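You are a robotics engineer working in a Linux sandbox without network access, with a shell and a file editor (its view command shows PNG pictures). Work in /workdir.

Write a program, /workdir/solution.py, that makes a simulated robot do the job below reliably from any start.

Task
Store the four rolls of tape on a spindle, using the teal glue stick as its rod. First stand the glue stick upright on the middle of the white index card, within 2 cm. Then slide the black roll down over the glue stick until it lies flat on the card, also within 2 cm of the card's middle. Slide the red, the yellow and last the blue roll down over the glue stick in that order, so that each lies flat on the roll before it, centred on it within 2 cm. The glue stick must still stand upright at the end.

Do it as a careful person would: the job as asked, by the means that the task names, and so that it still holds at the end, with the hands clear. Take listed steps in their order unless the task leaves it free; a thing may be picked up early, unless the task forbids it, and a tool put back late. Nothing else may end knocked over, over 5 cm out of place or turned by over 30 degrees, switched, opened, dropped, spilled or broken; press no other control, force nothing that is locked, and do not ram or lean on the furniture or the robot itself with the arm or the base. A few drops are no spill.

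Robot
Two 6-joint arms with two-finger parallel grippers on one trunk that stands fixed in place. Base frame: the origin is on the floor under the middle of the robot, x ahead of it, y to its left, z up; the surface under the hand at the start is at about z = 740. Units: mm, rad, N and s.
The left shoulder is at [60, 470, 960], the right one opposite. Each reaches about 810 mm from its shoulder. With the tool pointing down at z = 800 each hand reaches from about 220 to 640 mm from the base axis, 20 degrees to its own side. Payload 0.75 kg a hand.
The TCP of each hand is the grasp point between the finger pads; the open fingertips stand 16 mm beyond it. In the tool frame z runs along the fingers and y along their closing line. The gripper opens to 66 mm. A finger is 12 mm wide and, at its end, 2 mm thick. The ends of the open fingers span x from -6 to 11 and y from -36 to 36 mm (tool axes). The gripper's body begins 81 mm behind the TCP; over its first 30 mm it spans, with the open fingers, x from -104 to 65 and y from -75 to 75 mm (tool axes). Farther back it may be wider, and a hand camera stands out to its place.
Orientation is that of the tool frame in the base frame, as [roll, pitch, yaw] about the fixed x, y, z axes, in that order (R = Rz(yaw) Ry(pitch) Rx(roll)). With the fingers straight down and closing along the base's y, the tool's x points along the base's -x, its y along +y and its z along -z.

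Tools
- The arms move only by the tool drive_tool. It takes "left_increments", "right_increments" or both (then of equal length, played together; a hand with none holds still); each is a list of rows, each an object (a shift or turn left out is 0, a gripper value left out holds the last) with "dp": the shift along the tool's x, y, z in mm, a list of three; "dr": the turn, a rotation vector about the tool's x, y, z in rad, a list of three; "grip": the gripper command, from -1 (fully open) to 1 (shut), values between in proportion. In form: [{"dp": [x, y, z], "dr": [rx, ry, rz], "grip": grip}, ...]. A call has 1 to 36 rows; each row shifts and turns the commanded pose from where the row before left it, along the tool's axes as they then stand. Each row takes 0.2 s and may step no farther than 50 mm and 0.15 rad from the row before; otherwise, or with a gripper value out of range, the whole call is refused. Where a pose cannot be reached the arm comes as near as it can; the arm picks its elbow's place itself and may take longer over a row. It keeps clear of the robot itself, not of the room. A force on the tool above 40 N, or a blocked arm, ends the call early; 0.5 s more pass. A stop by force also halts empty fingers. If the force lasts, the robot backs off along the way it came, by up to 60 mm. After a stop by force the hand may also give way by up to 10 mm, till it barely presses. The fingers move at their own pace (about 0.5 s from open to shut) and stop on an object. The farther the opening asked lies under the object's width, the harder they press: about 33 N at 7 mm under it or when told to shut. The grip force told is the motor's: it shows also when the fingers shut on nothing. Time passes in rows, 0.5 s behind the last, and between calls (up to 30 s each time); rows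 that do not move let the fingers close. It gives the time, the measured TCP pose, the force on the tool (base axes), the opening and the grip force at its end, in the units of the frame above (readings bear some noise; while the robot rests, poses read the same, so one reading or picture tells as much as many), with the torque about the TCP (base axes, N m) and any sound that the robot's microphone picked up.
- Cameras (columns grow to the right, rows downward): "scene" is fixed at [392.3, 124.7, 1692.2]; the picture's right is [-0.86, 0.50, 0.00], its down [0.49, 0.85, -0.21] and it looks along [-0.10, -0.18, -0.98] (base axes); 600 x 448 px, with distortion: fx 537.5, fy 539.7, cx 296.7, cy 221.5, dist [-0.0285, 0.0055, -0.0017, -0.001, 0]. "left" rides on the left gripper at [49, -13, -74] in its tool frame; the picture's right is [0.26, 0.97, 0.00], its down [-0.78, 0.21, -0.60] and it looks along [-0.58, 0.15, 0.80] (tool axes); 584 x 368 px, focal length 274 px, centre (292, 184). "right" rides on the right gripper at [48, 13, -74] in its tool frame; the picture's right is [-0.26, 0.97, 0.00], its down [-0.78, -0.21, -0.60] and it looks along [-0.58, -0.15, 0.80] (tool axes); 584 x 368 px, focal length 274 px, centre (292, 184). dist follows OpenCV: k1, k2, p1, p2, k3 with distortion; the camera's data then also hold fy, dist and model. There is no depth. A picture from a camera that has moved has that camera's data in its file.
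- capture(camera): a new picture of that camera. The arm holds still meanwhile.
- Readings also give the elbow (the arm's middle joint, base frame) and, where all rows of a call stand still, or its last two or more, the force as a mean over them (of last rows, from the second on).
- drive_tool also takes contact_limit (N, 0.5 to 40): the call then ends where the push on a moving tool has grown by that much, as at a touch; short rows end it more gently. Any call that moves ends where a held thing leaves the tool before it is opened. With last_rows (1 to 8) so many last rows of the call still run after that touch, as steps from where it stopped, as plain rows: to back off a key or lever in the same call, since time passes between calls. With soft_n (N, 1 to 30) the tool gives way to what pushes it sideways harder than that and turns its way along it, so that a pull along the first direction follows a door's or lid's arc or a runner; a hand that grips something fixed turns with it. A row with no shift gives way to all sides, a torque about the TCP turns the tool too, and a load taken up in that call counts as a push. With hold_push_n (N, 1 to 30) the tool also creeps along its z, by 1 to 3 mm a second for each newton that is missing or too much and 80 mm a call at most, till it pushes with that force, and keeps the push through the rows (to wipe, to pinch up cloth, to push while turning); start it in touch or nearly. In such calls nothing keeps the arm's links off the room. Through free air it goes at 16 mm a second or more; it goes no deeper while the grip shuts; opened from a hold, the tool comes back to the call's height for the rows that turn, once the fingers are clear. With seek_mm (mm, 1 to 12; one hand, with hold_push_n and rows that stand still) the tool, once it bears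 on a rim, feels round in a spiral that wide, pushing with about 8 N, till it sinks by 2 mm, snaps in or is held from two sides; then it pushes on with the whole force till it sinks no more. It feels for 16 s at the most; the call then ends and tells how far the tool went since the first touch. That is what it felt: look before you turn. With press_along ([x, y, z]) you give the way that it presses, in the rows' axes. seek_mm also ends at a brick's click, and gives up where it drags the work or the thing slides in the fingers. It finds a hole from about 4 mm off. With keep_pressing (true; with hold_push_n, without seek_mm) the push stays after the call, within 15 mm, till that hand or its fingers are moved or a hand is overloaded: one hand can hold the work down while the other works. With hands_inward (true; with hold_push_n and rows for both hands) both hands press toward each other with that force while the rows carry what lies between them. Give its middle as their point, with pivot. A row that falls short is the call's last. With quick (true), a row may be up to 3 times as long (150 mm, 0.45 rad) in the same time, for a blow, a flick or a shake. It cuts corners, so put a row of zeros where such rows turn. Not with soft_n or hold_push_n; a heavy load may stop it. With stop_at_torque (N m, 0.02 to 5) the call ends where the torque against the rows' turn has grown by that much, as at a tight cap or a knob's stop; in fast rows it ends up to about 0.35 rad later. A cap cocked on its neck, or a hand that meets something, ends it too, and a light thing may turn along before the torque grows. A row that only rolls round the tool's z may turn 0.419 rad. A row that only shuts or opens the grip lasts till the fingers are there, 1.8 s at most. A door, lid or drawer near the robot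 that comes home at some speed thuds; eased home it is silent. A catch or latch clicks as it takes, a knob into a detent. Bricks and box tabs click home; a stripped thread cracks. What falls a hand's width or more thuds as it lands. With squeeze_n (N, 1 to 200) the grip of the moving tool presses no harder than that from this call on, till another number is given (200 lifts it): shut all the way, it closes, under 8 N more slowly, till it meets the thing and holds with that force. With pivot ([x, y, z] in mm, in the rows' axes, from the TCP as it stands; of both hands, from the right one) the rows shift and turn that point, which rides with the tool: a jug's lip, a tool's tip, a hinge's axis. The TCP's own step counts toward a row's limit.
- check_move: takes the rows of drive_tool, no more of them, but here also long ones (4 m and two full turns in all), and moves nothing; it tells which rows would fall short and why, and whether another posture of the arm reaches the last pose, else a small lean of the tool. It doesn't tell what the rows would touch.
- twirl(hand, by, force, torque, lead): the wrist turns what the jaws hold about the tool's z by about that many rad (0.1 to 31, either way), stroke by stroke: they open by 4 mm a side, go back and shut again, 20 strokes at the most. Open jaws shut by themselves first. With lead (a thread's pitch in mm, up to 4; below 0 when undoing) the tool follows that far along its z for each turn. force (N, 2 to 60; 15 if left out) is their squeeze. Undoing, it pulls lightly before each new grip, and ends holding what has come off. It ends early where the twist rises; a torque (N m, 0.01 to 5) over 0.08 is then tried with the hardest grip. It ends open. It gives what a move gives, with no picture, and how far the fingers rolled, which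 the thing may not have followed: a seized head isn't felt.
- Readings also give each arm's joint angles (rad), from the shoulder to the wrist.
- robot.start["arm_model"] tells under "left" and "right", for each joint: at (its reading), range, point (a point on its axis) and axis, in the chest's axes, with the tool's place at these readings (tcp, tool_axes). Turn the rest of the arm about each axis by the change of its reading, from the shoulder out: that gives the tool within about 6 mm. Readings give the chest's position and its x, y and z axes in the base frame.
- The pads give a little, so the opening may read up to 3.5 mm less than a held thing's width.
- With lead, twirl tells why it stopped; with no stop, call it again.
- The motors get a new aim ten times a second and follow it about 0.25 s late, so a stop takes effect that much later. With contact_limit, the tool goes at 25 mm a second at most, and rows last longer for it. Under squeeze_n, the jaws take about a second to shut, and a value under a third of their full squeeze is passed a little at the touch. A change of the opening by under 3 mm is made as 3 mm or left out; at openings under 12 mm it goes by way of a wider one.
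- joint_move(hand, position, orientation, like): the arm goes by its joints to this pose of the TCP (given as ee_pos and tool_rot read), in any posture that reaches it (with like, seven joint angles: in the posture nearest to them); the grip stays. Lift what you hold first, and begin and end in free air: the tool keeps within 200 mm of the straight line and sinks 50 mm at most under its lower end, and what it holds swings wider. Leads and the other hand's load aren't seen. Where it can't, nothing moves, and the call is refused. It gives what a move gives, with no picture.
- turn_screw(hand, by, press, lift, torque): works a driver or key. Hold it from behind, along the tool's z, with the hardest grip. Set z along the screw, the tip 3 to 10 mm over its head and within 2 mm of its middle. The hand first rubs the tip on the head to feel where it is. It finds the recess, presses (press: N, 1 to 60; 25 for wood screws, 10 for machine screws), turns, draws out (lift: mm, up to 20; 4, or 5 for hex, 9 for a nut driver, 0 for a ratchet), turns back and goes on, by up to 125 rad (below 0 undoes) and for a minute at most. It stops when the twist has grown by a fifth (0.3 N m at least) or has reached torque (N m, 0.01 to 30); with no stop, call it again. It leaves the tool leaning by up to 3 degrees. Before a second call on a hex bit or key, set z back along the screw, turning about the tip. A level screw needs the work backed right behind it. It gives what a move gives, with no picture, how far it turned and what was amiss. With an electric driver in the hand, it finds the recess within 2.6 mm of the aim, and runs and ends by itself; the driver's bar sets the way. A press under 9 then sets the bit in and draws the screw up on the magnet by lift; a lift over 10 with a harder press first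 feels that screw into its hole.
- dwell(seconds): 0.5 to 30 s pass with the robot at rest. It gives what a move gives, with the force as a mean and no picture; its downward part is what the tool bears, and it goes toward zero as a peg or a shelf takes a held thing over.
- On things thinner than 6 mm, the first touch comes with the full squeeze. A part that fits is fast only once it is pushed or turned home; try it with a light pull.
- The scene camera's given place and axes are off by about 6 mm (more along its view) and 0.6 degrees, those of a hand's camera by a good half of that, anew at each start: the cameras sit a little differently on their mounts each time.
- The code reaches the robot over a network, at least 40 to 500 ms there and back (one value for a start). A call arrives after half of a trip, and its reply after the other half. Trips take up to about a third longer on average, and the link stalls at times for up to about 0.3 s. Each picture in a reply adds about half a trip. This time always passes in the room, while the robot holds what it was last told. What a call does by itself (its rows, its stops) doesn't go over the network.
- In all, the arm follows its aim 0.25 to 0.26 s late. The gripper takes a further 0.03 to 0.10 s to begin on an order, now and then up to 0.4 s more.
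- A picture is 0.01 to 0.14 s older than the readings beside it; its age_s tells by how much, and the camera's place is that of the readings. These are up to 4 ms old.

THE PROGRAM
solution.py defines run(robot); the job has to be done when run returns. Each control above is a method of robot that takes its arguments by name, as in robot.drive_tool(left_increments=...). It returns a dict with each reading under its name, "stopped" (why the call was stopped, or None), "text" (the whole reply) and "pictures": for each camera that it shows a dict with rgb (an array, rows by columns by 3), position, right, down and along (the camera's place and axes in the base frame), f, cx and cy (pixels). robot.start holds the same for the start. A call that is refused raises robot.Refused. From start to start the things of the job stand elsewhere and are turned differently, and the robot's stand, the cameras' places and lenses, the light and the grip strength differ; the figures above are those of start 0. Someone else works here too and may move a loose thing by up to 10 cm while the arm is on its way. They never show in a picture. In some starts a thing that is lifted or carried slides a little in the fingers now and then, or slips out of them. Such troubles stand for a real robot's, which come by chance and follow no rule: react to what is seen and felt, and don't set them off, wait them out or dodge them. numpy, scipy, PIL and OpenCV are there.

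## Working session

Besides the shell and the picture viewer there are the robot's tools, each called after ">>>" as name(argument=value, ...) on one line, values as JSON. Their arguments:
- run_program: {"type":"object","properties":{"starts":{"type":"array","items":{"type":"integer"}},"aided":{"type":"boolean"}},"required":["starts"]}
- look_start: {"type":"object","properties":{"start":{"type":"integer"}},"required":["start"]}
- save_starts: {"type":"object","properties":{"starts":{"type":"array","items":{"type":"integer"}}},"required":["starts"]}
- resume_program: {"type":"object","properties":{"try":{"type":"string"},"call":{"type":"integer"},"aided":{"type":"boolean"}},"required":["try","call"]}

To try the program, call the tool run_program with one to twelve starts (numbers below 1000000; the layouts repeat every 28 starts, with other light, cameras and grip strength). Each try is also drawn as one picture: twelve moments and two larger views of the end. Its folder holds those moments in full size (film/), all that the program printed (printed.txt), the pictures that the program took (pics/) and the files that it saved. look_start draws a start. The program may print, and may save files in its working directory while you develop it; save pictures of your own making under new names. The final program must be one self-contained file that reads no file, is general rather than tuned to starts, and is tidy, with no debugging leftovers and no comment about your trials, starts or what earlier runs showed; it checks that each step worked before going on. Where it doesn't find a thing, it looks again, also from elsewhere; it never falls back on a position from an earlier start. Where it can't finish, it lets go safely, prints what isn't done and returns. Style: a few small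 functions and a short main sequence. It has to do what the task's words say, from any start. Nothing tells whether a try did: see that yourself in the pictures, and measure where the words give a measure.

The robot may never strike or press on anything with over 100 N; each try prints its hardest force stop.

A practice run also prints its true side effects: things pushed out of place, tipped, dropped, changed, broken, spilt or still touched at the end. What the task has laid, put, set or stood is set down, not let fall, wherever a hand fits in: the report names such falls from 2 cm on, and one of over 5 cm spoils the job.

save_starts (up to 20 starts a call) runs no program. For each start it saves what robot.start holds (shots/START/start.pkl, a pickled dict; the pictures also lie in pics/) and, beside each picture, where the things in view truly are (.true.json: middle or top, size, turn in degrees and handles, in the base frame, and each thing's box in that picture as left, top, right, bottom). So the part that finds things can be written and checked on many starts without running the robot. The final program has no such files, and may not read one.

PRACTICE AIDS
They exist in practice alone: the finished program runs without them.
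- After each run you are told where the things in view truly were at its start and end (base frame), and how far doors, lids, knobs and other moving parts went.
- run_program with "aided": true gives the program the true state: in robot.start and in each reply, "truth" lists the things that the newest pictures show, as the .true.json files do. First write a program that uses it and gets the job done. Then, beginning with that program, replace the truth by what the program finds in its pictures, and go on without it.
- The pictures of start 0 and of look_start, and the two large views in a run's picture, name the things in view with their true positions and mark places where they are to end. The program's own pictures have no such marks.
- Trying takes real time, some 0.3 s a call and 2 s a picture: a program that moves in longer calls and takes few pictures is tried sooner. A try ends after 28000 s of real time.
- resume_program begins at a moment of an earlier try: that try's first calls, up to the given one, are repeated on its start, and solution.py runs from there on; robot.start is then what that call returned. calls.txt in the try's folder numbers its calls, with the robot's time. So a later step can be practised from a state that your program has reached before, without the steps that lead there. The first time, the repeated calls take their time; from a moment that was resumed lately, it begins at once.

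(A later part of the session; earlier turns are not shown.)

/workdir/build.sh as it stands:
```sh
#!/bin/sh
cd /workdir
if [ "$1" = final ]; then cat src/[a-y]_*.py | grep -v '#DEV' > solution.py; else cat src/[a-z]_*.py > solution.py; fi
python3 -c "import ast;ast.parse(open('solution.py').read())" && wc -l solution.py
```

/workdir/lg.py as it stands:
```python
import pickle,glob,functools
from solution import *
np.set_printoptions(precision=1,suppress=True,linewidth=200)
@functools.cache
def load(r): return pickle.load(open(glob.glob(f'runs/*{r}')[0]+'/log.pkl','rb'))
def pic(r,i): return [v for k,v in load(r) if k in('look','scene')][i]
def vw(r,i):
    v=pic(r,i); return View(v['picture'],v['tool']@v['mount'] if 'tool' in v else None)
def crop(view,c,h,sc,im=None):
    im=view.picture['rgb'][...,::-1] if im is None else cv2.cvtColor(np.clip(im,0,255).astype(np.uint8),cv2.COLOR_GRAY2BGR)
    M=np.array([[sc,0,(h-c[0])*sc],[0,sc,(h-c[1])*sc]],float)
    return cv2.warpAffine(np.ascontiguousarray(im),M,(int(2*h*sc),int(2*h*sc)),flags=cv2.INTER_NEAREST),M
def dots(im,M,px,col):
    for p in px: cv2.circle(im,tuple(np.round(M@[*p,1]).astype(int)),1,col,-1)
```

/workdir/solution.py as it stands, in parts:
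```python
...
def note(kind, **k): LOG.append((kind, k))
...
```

>>> run_program(starts=[94,96,97,98,99,100,101,43])

```text
start 94: the program ran to its end; ended at 766 s after 296 calls; force stops 0; side effects: none; picture: runs/022_start94/film.png
truly, at the start (base frame, mm): glue stick middle [420.0, 50.0, 781.0], turned -90.0 degrees; index card middle [406.0, -42.0, 740.0], turned -180.0 degrees; insulating tape roll middle [434.0, -142.0, 749.0], turned 98.0 degrees; insulating tape roll middle [337.0, -381.0, 749.0], turned -135.0 degrees; insulating tape roll middle [256.0, -177.0, 749.0], turned -29.0 degrees; insulating tape roll middle [290.0, 49.0, 749.0], turned 85.0 degrees; glue stick cap middle [420.0, 50.0, 820.0], turned -90.0 degrees; large gear wheel middle [545.0, 109.0, 825.0], turned -90.0 degrees; large gear wheel middle [541.0, 155.0, 825.0], turned -90.0 degrees; large gear wheel middle [573.0, 134.0, 825.0], turned -90.0 degrees; five-hole strut middle [546.0, 225.0, 826.0], turned 10.0 degrees; bent strut middle [642.0, 239.0, 836.0], turned 91.0 degrees; sorting tray middle [627.0, 272.0, 840.0], turned -86.0 degrees; kitchen scale tare button middle [528.0, -171.0, 759.0], slid to -0.0 (shut 0.0, open 2.0); bent strut middle [680.0, 221.0, 837.0], turned -75.0 degrees; parts tub middle [627.0, 272.0, 805.0], turned -86.0 degrees
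truly, at the end (base frame, mm): glue stick middle [406.0, -41.0, 781.0], turned -135.0 degrees; index card middle [406.0, -42.0, 740.0], turned -180.0 degrees; insulating tape roll middle [406.0, -41.0, 750.0], turned 133.0 degrees; insulating tape roll middle [406.0, -41.0, 769.0], turned -85.0 degrees; insulating tape roll middle [407.0, -40.0, 788.0], turned 14.0 degrees; insulating tape roll middle [406.0, -39.0, 807.0], turned 115.0 degrees; computer power button middle [649.0, -550.0, 970.0], slid to -0.0 (shut 0.0, open 2.0); dust cloth middle [543.0, -526.0, 741.0], its own corners [[447.0, -432.0, 741.0], [446.0, -619.0, 742.0], [632.0, -613.0, 744.0], [634.0, -426.0, 743.0]], 95% lying open; sorting tray middle [627.0, 272.0, 840.0], turned -86.0 degrees; parts tub middle [627.0, 272.0, 805.0], turned -86.0 degrees
truly, parts that move: kitchen scale tare button slides from 0 (shut) to 2 (open) mm: -0 at the start, -0 to -0 on the way, -0 at the end; computer power button slides from 0 (shut) to 2 (open) mm: -0 at the start, -0 to -0 on the way, -0 at the end
setback: the black roll is no longer where it was
setback: the black roll has slid to the fingertips
setback: the red roll has slid to the fingertips

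start 96: the program ran to its end; ended at 605 s after 264 calls; force stops 0; side effects: none; picture: runs/022_start96/film.png
truly, at the start (base frame, mm): glue stick middle [420.0, 150.0, 781.0], turned -90.0 degrees; index card middle [296.0, 0.0, 740.0], turned 84.0 degrees; insulating tape roll middle [442.0, 1.0, 749.0], turned 171.0 degrees; insulating tape roll middle [514.0, -265.0, 749.0], turned -105.0 degrees; insulating tape roll middle [351.0, -250.0, 749.0], turned -73.0 degrees; insulating tape roll middle [347.0, 156.0, 749.0], turned 99.0 degrees; glue stick cap middle [420.0, 150.0, 820.0], turned -90.0 degrees; large gear wheel middle [545.0, 209.0, 825.0], turned -90.0 degrees; kitchen scale tare button middle [528.0, -71.0, 759.0], slid to -0.0 (shut 0.0, open 2.0); large gear wheel middle [541.0, 255.0, 825.0], turned -90.0 degrees; large gear wheel middle [573.0, 234.0, 825.0], turned -90.0 degrees; five-hole strut middle [546.0, 325.0, 826.0], turned 10.0 degrees; five-hole strut middle [545.0, 341.0, 826.0], turned 7.0 degrees; five-hole strut middle [544.0, 357.0, 826.0], turned 4.0 degrees; kitchen scale middle [610.0, -10.0, 749.0], turned -86.0 degrees; dust cloth middle [543.0, -426.0, 741.0], its own corners [[447.0, -332.0, 741.0], [445.0, -519.0, 742.0], [632.0, -513.0, 744.0], [634.0, -326.0, 743.0]], 95% lying open
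truly, at the end (base frame, mm): index card middle [296.0, 0.0, 740.0], turned 84.0 degrees; insulating tape roll middle [297.0, 1.0, 750.0], turned 171.0 degrees; insulating tape roll middle [297.0, 1.0, 769.0], turned -75.0 degrees; insulating tape roll middle [298.0, 0.0, 788.0], turned -53.0 degrees; insulating tape roll middle [296.0, 0.0, 807.0], turned 84.0 degrees; five-hole strut middle [544.0, 357.0, 826.0], turned 4.0 degrees; five-hole strut middle [545.0, 341.0, 826.0], turned 7.0 degrees; computer power button middle [649.0, -450.0, 970.0], slid to -0.0 (shut 0.0, open 2.0); five-hole strut middle [546.0, 325.0, 826.0], turned 10.0 degrees; dust cloth middle [543.0, -426.0, 741.0], its own corners [[447.0, -332.0, 741.0], [445.0, -519.0, 742.0], [632.0, -513.0, 744.0], [634.0, -326.0, 743.0]], 95% lying open; sorting tray middle [627.0, 372.0, 840.0], turned -86.0 degrees; large gear wheel middle [541.0, 255.0, 825.0], turned -90.0 degrees; square axle middle [626.0, 349.0, 828.0], turned 121.0 degrees; three-hole strut middle [620.0, 336.0, 826.0], turned 103.0 degrees; parts tub middle [627.0, 372.0, 805.0], turned -86.0 degrees; bent strut middle [642.0, 339.0, 836.0], turned 91.0 degrees
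truly, parts that move: kitchen scale tare button slides from 0 (shut) to 2 (open) mm: -0 at the start, -0 to -0 on the way, -0 at the end; computer power button slides from 0 (shut) to 2 (open) mm: -0 at the start, -0 to -0 on the way, -0 at the end
setback: the left arm was stopped on its way

start 97: the program ran to its end; ended at 524 s after 243 calls; force stops 0; side effects: none; picture: runs/022_start97/film.png
truly, at the start (base frame, mm): glue stick middle [420.0, 100.0, 781.0], turned -90.0 degrees; index card middle [291.0, -55.0, 740.0], turned 115.0 degrees; insulating tape roll middle [427.0, -43.0, 749.0], turned 173.0 degrees; insulating tape roll middle [460.0, -259.0, 749.0], turned 103.0 degrees; insulating tape roll middle [356.0, -215.0, 749.0], turned 70.0 degrees; insulating tape roll middle [359.0, 83.0, 749.0], turned 178.0 degrees; glue stick cap middle [420.0, 100.0, 820.0], turned -90.0 degrees; large gear wheel middle [573.0, 184.0, 825.0], turned -90.0 degrees; five-hole strut middle [546.0, 275.0, 826.0], turned 10.0 degrees; kitchen scale tare button middle [528.0, -121.0, 759.0], slid to -0.0 (shut 0.0, open 2.0); five-hole strut middle [545.0, 291.0, 826.0], turned 7.0 degrees; five-hole strut middle [544.0, 307.0, 826.0], turned 4.0 degrees; bent strut middle [642.0, 289.0, 836.0], turned 91.0 degrees; kitchen scale middle [610.0, -60.0, 749.0], turned -86.0 degrees; plastic bag middle [534.0, 426.0, 886.0]; sorting tray middle [627.0, 322.0, 840.0], turned -86.0 degrees
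truly, at the end (base frame, mm): index card middle [291.0, -55.0, 740.0], turned 115.0 degrees; insulating tape roll middle [293.0, -56.0, 750.0], turned 142.0 degrees; insulating tape roll middle [293.0, -57.0, 769.0], turned 133.0 degrees; insulating tape roll middle [293.0, -56.0, 788.0], turned 85.0 degrees; insulating tape roll middle [293.0, -57.0, 807.0], turned 164.0 degrees; plastic bag middle [534.0, 426.0, 886.0]; five-hole strut middle [544.0, 307.0, 826.0], turned 4.0 degrees; five-hole strut middle [545.0, 291.0, 826.0], turned 7.0 degrees; dust cloth middle [543.0, -476.0, 741.0], its own corners [[447.0, -382.0, 741.0], [445.0, -569.0, 742.0], [632.0, -563.0, 744.0], [634.0, -376.0, 743.0]], 95% lying open; five-hole strut middle [546.0, 275.0, 826.0], turned 10.0 degrees; sorting tray middle [627.0, 322.0, 840.0], turned -86.0 degrees; large gear wheel middle [541.0, 205.0, 825.0], turned -90.0 degrees; parts tub middle [627.0, 322.0, 805.0], turned -86.0 degrees; bent strut middle [642.0, 289.0, 836.0], turned 91.0 degrees; large gear wheel middle [573.0, 184.0, 825.0], turned -90.0 degrees; large gear wheel middle [545.0, 159.0, 825.0], turned -90.0 degrees
truly, parts that move: kitchen scale tare button slides from 0 (shut) to 2 (open) mm: -0 at the start, -0 to -0 on the way, -0 at the end

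start 98: the program ran to its end; ended at 572 s after 255 calls; force stops 0; side effects: none; picture: runs/022_start98/film.png
truly, at the start (base frame, mm): glue stick middle [420.0, 100.0, 781.0], turned -90.0 degrees; index card middle [397.0, -5.0, 740.0], turned 169.0 degrees; insulating tape roll middle [418.0, -117.0, 749.0], turned 169.0 degrees; insulating tape roll middle [364.0, -333.0, 749.0], turned 90.0 degrees; insulating tape roll middle [229.0, -265.0, 749.0], turned 39.0 degrees; insulating tape roll middle [328.0, 190.0, 749.0], turned 3.0 degrees; glue stick cap middle [420.0, 100.0, 820.0], turned -90.0 degrees; kitchen scale tare button middle [528.0, -121.0, 759.0], slid to -0.0 (shut 0.0, open 2.0); large gear wheel middle [545.0, 159.0, 825.0], turned -90.0 degrees; large gear wheel middle [541.0, 205.0, 825.0], turned -90.0 degrees; dust cloth middle [543.0, -476.0, 741.0], its own corners [[447.0, -382.0, 741.0], [445.0, -569.0, 742.0], [632.0, -563.0, 744.0], [634.0, -376.0, 743.0]], 95% lying open; large gear wheel middle [573.0, 184.0, 825.0], turned -90.0 degrees; five-hole strut middle [546.0, 275.0, 826.0], turned 10.0 degrees; five-hole strut middle [545.0, 291.0, 826.0], turned 7.0 degrees; five-hole strut middle [544.0, 307.0, 826.0], turned 4.0 degrees; kitchen scale middle [610.0, -60.0, 749.0], turned -86.0 degrees
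truly, at the end (base frame, mm): index card middle [397.0, -5.0, 740.0], turned 169.0 degrees; insulating tape roll middle [398.0, -6.0, 750.0], turned -165.0 degrees; insulating tape roll middle [398.0, -7.0, 769.0], turned 120.0 degrees; insulating tape roll middle [397.0, -7.0, 788.0], turned -50.0 degrees; insulating tape roll middle [398.0, -8.0, 807.0], turned 3.0 degrees; plastic bag middle [534.0, 426.0, 886.0]; computer power button middle [649.0, -500.0, 970.0], slid to -0.0 (shut 0.0, open 2.0); five-hole strut middle [544.0, 307.0, 826.0], turned 4.0 degrees; five-hole strut middle [545.0, 291.0, 826.0], turned 7.0 degrees; dust cloth middle [543.0, -476.0, 741.0], its own corners [[447.0, -382.0, 741.0], [445.0, -569.0, 742.0], [632.0, -563.0, 744.0], [634.0, -376.0, 743.0]], 95% lying open; five-hole strut middle [546.0, 275.0, 826.0], turned 10.0 degrees; sorting tray middle [627.0, 322.0, 840.0], turned -86.0 degrees; large gear wheel middle [541.0, 205.0, 825.0], turned -90.0 degrees; parts tub middle [627.0, 322.0, 805.0], turned -86.0 degrees; bent strut middle [642.0, 289.0, 836.0], turned 91.0 degrees; three-hole strut middle [645.0, 283.0, 834.0], turned -154.0 degrees
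truly, parts that move: kitchen scale tare button slides from 0 (shut) to 2 (open) mm: -0 at the start, -0 to -0 on the way, -0 at the end; computer power button slides from 0 (shut) to 2 (open) mm: -0 at the start, -0 to -0 on the way, -0 at the end
setback: the black roll is no longer where it was

start 99: the program ran to its end; ended at 645 s after 241 calls; force stops 0; side effects: none; picture: runs/022_start99/film.png
truly, at the start (base frame, mm): glue stick middle [420.0, 50.0, 781.0], turned -90.0 degrees; index card middle [310.0, -42.0, 740.0], turned -93.0 degrees; insulating tape roll middle [433.0, -151.0, 749.0], turned -123.0 degrees; insulating tape roll middle [441.0, -283.0, 749.0], turned 165.0 degrees; insulating tape roll middle [260.0, -173.0, 749.0], turned 74.0 degrees; insulating tape roll middle [297.0, 172.0, 749.0], turned 170.0 degrees; glue stick cap middle [420.0, 50.0, 820.0], turned -90.0 degrees; large gear wheel middle [545.0, 109.0, 825.0], turned -90.0 degrees; large gear wheel middle [541.0, 155.0, 825.0], turned -90.0 degrees; large gear wheel middle [573.0, 134.0, 825.0], turned -90.0 degrees; five-hole strut middle [546.0, 225.0, 826.0], turned 10.0 degrees; four-hole strut middle [666.0, 105.0, 826.0], turned 2.0 degrees; bent strut middle [642.0, 239.0, 836.0], turned 91.0 degrees; sorting tray middle [627.0, 272.0, 840.0], turned -86.0 degrees; bent strut middle [680.0, 221.0, 837.0], turned -75.0 degrees; kitchen scale tare button middle [528.0, -171.0, 759.0], slid to -0.0 (shut 0.0, open 2.0)
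truly, at the end (base frame, mm): index card middle [310.0, -42.0, 740.0], turned -93.0 degrees; insulating tape roll middle [310.0, -43.0, 750.0], turned -108.0 degrees; insulating tape roll middle [311.0, -44.0, 769.0], turned -164.0 degrees; insulating tape roll middle [311.0, -43.0, 788.0], turned 104.0 degrees; insulating tape roll middle [311.0, -43.0, 807.0], turned 170.0 degrees; plastic bag middle [534.0, 376.0, 886.0]; large gear wheel middle [522.0, 415.0, 825.0], turned -90.0 degrees; dust cloth middle [543.0, -526.0, 741.0], its own corners [[447.0, -432.0, 741.0], [445.0, -619.0, 742.0], [632.0, -613.0, 744.0], [634.0, -426.0, 743.0]], 95% lying open; small model wheel middle [625.0, 397.0, 831.0], turned -90.0 degrees; five-hole strut middle [544.0, 257.0, 826.0], turned 4.0 degrees; five-hole strut middle [545.0, 241.0, 826.0], turned 7.0 degrees; three-hole strut middle [652.0, 394.0, 826.0], turned -86.0 degrees; five-hole strut middle [546.0, 225.0, 826.0], turned 10.0 degrees; sorting tray middle [627.0, 272.0, 840.0], turned -86.0 degrees; paper box middle [574.0, 706.0, 763.0], turned -145.0 degrees; parts tub middle [627.0, 272.0, 805.0], turned -86.0 degrees
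truly, parts that move: kitchen scale tare button slides from 0 (shut) to 2 (open) mm: -0 at the start, -0 to -0 on the way, -0 at the end; computer power button slides from 0 (shut) to 2 (open) mm: -0 at the start, -0 to -0 on the way, -0 at the end

start 100: the program ran to its end; ended at 565 s after 235 calls; force stops 0; side effects: none; picture: runs/022_start100/film.png
truly, at the start (base frame, mm): glue stick middle [420.0, 150.0, 781.0], turned -90.0 degrees; index card middle [270.0, 94.0, 740.0], turned -14.0 degrees; insulating tape roll middle [370.0, -37.0, 749.0], turned -8.0 degrees; insulating tape roll middle [531.0, -236.0, 749.0], turned -55.0 degrees; insulating tape roll middle [348.0, -163.0, 749.0], turned 26.0 degrees; insulating tape roll middle [289.0, 179.0, 749.0], turned -82.0 degrees; glue stick cap middle [420.0, 150.0, 820.0], turned -90.0 degrees; large gear wheel middle [545.0, 209.0, 825.0], turned -90.0 degrees; large gear wheel middle [541.0, 255.0, 825.0], turned -90.0 degrees; large gear wheel middle [573.0, 234.0, 825.0], turned -90.0 degrees; five-hole strut middle [546.0, 325.0, 826.0], turned 10.0 degrees; five-hole strut middle [545.0, 341.0, 826.0], turned 7.0 degrees; five-hole strut middle [544.0, 357.0, 826.0], turned 4.0 degrees; kitchen scale tare button middle [528.0, -71.0, 759.0], slid to -0.0 (shut 0.0, open 2.0); plastic bag middle [534.0, 476.0, 886.0]; bent strut middle [642.0, 339.0, 836.0], turned 91.0 degrees
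truly, at the end (base frame, mm): index card middle [270.0, 94.0, 740.0], turned -14.0 degrees; insulating tape roll middle [272.0, 93.0, 750.0], turned 7.0 degrees; insulating tape roll middle [271.0, 92.0, 769.0], turned -10.0 degrees; insulating tape roll middle [272.0, 93.0, 788.0], turned 56.0 degrees; insulating tape roll middle [273.0, 91.0, 807.0], turned -172.0 degrees; plastic bag middle [534.0, 476.0, 886.0]; large gear wheel middle [522.0, 515.0, 825.0], turned -90.0 degrees; five-hole strut middle [544.0, 357.0, 826.0], turned 4.0 degrees; five-hole strut middle [545.0, 341.0, 826.0], turned 7.0 degrees; five-hole strut middle [546.0, 325.0, 826.0], turned 10.0 degrees; computer power button middle [649.0, -450.0, 970.0], slid to -0.0 (shut 0.0, open 2.0); dust cloth middle [543.0, -426.0, 741.0], its own corners [[447.0, -332.0, 741.0], [446.0, -519.0, 742.0], [632.0, -513.0, 744.0], [634.0, -326.0, 743.0]], 95% lying open; sorting tray middle [627.0, 372.0, 840.0], turned -86.0 degrees; large gear wheel middle [541.0, 255.0, 825.0], turned -90.0 degrees; parts tub middle [627.0, 372.0, 805.0], turned -86.0 degrees; large gear wheel middle [545.0, 209.0, 825.0], turned -90.0 degrees
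truly, parts that move: kitchen scale tare button slides from 0 (shut) to 2 (open) mm: -0 at the start, -0 to -0 on the way, -0 at the end; computer power button slides from 0 (shut) to 2 (open) mm: -0 at the start, -0 to -0 on the way, -0 at the end

start 101: the program ran to its end; ended at 642 s after 240 calls; force stops 0; side effects: none; picture: runs/022_start101/film.png
truly, at the start (base frame, mm): glue stick middle [470.0, 100.0, 781.0], turned -90.0 degrees; index card middle [335.0, 37.0, 740.0], turned 82.0 degrees; insulating tape roll middle [486.0, -111.0, 749.0], turned 89.0 degrees; insulating tape roll middle [465.0, -282.0, 749.0], turned 24.0 degrees; insulating tape roll middle [325.0, -163.0, 749.0], turned -2.0 degrees; insulating tape roll middle [442.0, 267.0, 749.0], turned 134.0 degrees; glue stick cap middle [470.0, 100.0, 820.0], turned -90.0 degrees; large gear wheel middle [595.0, 159.0, 825.0], turned -90.0 degrees; large gear wheel middle [591.0, 205.0, 825.0], turned -90.0 degrees; kitchen scale tare button middle [578.0, -121.0, 759.0], slid to -0.0 (shut 0.0, open 2.0); large gear wheel middle [623.0, 184.0, 825.0], turned -90.0 degrees; five-hole strut middle [596.0, 275.0, 826.0], turned 10.0 degrees; five-hole strut middle [595.0, 291.0, 826.0], turned 7.0 degrees; five-hole strut middle [594.0, 307.0, 826.0], turned 4.0 degrees; kitchen scale middle [660.0, -60.0, 749.0], turned -86.0 degrees; plastic bag middle [584.0, 426.0, 886.0]
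truly, at the end (base frame, mm): index card middle [335.0, 37.0, 740.0], turned 82.0 degrees; insulating tape roll middle [337.0, 35.0, 750.0], turned 105.0 degrees; insulating tape roll middle [337.0, 34.0, 769.0], turned 74.0 degrees; insulating tape roll middle [337.0, 37.0, 788.0], turned 13.0 degrees; insulating tape roll middle [337.0, 33.0, 807.0], turned -106.0 degrees; plastic bag middle [584.0, 426.0, 886.0]; large gear wheel middle [572.0, 465.0, 825.0], turned -90.0 degrees; dust cloth middle [593.0, -476.0, 741.0], its own corners [[497.0, -382.0, 741.0], [495.0, -569.0, 742.0], [682.0, -563.0, 744.0], [684.0, -376.0, 743.0]], 95% lying open; five-hole strut middle [594.0, 307.0, 826.0], turned 4.0 degrees; five-hole strut middle [595.0, 291.0, 826.0], turned 7.0 degrees; five-hole strut middle [596.0, 275.0, 826.0], turned 10.0 degrees; small model wheel middle [675.0, 447.0, 831.0], turned -90.0 degrees; three-hole strut middle [702.0, 444.0, 826.0], turned -86.0 degrees; sorting tray middle [677.0, 322.0, 840.0], turned -86.0 degrees; large gear wheel middle [591.0, 205.0, 825.0], turned -90.0 degrees
truly, parts that move: kitchen scale tare button slides from 0 (shut) to 2 (open) mm: -0 at the start, -0 to -0 on the way, -0 at the end; computer power button slides from 0 (shut) to 2 (open) mm: -0 at the start, -0 to -0 on the way, -0 at the end

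start 43: the program ran to its end; ended at 514 s after 232 calls; force stops 0; side effects: none; picture: runs/022_start43/film.png
truly, at the start (base frame, mm): glue stick middle [420.0, 50.0, 781.0], turned -90.0 degrees; index card middle [310.0, -42.0, 740.0], turned -93.0 degrees; insulating tape roll middle [433.0, -151.0, 749.0], turned -123.0 degrees; insulating tape roll middle [441.0, -283.0, 749.0], turned 165.0 degrees; insulating tape roll middle [260.0, -173.0, 749.0], turned 74.0 degrees; insulating tape roll middle [297.0, 172.0, 749.0], turned 170.0 degrees; glue stick cap middle [420.0, 50.0, 820.0], turned -90.0 degrees; kitchen scale tare button middle [528.0, -171.0, 759.0], slid to -0.0 (shut 0.0, open 2.0); large gear wheel middle [545.0, 109.0, 825.0], turned -90.0 degrees; computer power button middle [649.0, -550.0, 970.0], slid to -0.0 (shut 0.0, open 2.0); large gear wheel middle [541.0, 155.0, 825.0], turned -90.0 degrees; dust cloth middle [543.0, -526.0, 741.0], its own corners [[447.0, -432.0, 741.0], [445.0, -619.0, 742.0], [632.0, -613.0, 744.0], [634.0, -426.0, 743.0]], 95% lying open; large gear wheel middle [573.0, 134.0, 825.0], turned -90.0 degrees; kitchen scale middle [610.0, -110.0, 749.0], turned -86.0 degrees; five-hole strut middle [546.0, 225.0, 826.0], turned 10.0 degrees; rubber stamp middle [740.0, -410.0, 779.0], turned -80.0 degrees
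truly, at the end (base frame, mm): index card middle [310.0, -42.0, 740.0], turned -93.0 degrees; insulating tape roll middle [313.0, -40.0, 750.0], turned -108.0 degrees; insulating tape roll middle [312.0, -43.0, 769.0], turned -164.0 degrees; insulating tape roll middle [311.0, -43.0, 788.0], turned 104.0 degrees; insulating tape roll middle [312.0, -45.0, 807.0], turned 166.0 degrees; plastic bag middle [534.0, 376.0, 886.0]; large gear wheel middle [522.0, 415.0, 825.0], turned -90.0 degrees; computer power button middle [649.0, -550.0, 970.0], slid to -0.0 (shut 0.0, open 2.0); dust cloth middle [543.0, -526.0, 741.0], its own corners [[447.0, -432.0, 741.0], [445.0, -619.0, 742.0], [632.0, -613.0, 744.0], [634.0, -426.0, 743.0]], 95% lying open; small model wheel middle [625.0, 397.0, 831.0], turned -90.0 degrees; five-hole strut middle [544.0, 257.0, 826.0], turned 4.0 degrees; five-hole strut middle [545.0, 241.0, 826.0], turned 7.0 degrees; three-hole strut middle [652.0, 394.0, 826.0], turned -86.0 degrees; five-hole strut middle [546.0, 225.0, 826.0], turned 10.0 degrees; paper box middle [574.0, 706.0, 763.0], turned -145.0 degrees; sorting tray middle [627.0, 272.0, 840.0], turned -86.0 degrees
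truly, parts that move: kitchen scale tare button slides from 0 (shut) to 2 (open) mm: -0 at the start, -0 to -0 on the way, -0 at the end; computer power button slides from 0 (shut) to 2 (open) mm: -0 at the start, -0 to -0 on the way, -0 at the end
```

```bash
cd /workdir && python3 rep.py 022
```

```text
022_start100 cal 5/0.5 6/0.8 Fmax 6.1 pics 74 | glue l t11 c19 slide#20 z91 [-1 0 3 1 0] | black r t11 c50 e1.1 | red r t11 c82 e0.8 | yellow r t11 c100 e1.3 | blue l t0 c20 e0.5
022_start101 cal 6/0.6 6/0.5 Fmax 5.2 pics 75 | glue l t11 c19 | black r t5 c68 slide#31 z158 [0 0 3 0 0] slide#32 z126 [0 0 4 0 0] e0.4 | red r t5 c78 e1.1 | yellow r t5 c90 e0.3 | blue l t-5 c21 e0.4
022_start43 cal 6/0.6 6/0.5 Fmax 4.7 pics 75 | glue l t11 c19 | black r t0 c55 e0.4 | red r t0 c100 slide#43 z159 [0 0 6 0 0] e0.4 | yellow r t0 c35 e1.0 | blue l t5 c81 slide#68 z155 [1 0 6 1 0] e1.0
022_start94 cal 6/0.7 5/0.6 Fmax 4.4 pics 91 | glue l t17 c24 | black r t0 c26 !!c80#26 z63 the black roll is no longer where it was | black r t0 c93 slide#32 z159 [0 0 9 0 0] !!c101#32 z159 the black roll has slid to the fingertips | black r t0 c82 1sight e1.3 slide#45 z27 [-1 0 0 4 1] | red r t0 c100 slide#52 z154 [ 0 0 11 -1 -1] !!c166#52 z154 the red roll has slid to the fingertips | red r t0 c100 1sight e0.6 | yellow r t0 c65 slide#73 z158 [0 0 5 0 0] 1sight slide#74 z131 [0 0 4 0 0] e0.4 | blue r t5 c57 e1.0
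022_start96 cal 6/0.6 6/0.7 Fmax 5.5 pics 80 | glue l t11 c19 | black l t11 c54 <87 w 11 (left hand): the held thing left the tool; the commande> !!c87#29 z78 the left arm was stopped on its way | black r t11 c43 e0.6 | red r t0 c69 e0.6 | yellow r t0 c100 e0.5 | blue l t0 c52 e0.5 slide#78 z81 [-1 1 0 3 -2]
022_start97 cal 6/0.7 6/0.5 Fmax 3.3 pics 75 | glue l t11 c19 | black r t0 c29 e1.2 | red r t0 c44 e1.2 | yellow r t0 c80 e1.1 | blue l t5 c46 e0.6
022_start98 cal 6/1.0 6/0.5 Fmax 6.7 pics 78 | glue l t11 c19 | black r t5 c33 !!c80#27 z63 the black roll is no longer where it was | black r t5 c30 slide#35 z126 [-1 0 1 1 0] e0.4 | red r t5 c57 e1.0 | yellow r t5 c100 e1.4 | blue l t11 c64 e0.9
022_start99 cal 6/0.6 6/0.5 Fmax 5.0 pics 75 | glue l t11 c19 | black r t0 c55 e0.9 | red r t0 c100 e1.0 | yellow r t0 c35 e1.6 | blue l t5 c79 e0.7
```

```bash
cd /workdir && ./build.sh final && grep -c "note(\|#DEV\|pickle" solution.py; md5sum solution.py
```

```text
1050 solution.py
0
a821f368cf69e867a5de22d7366266f8  solution.py
```

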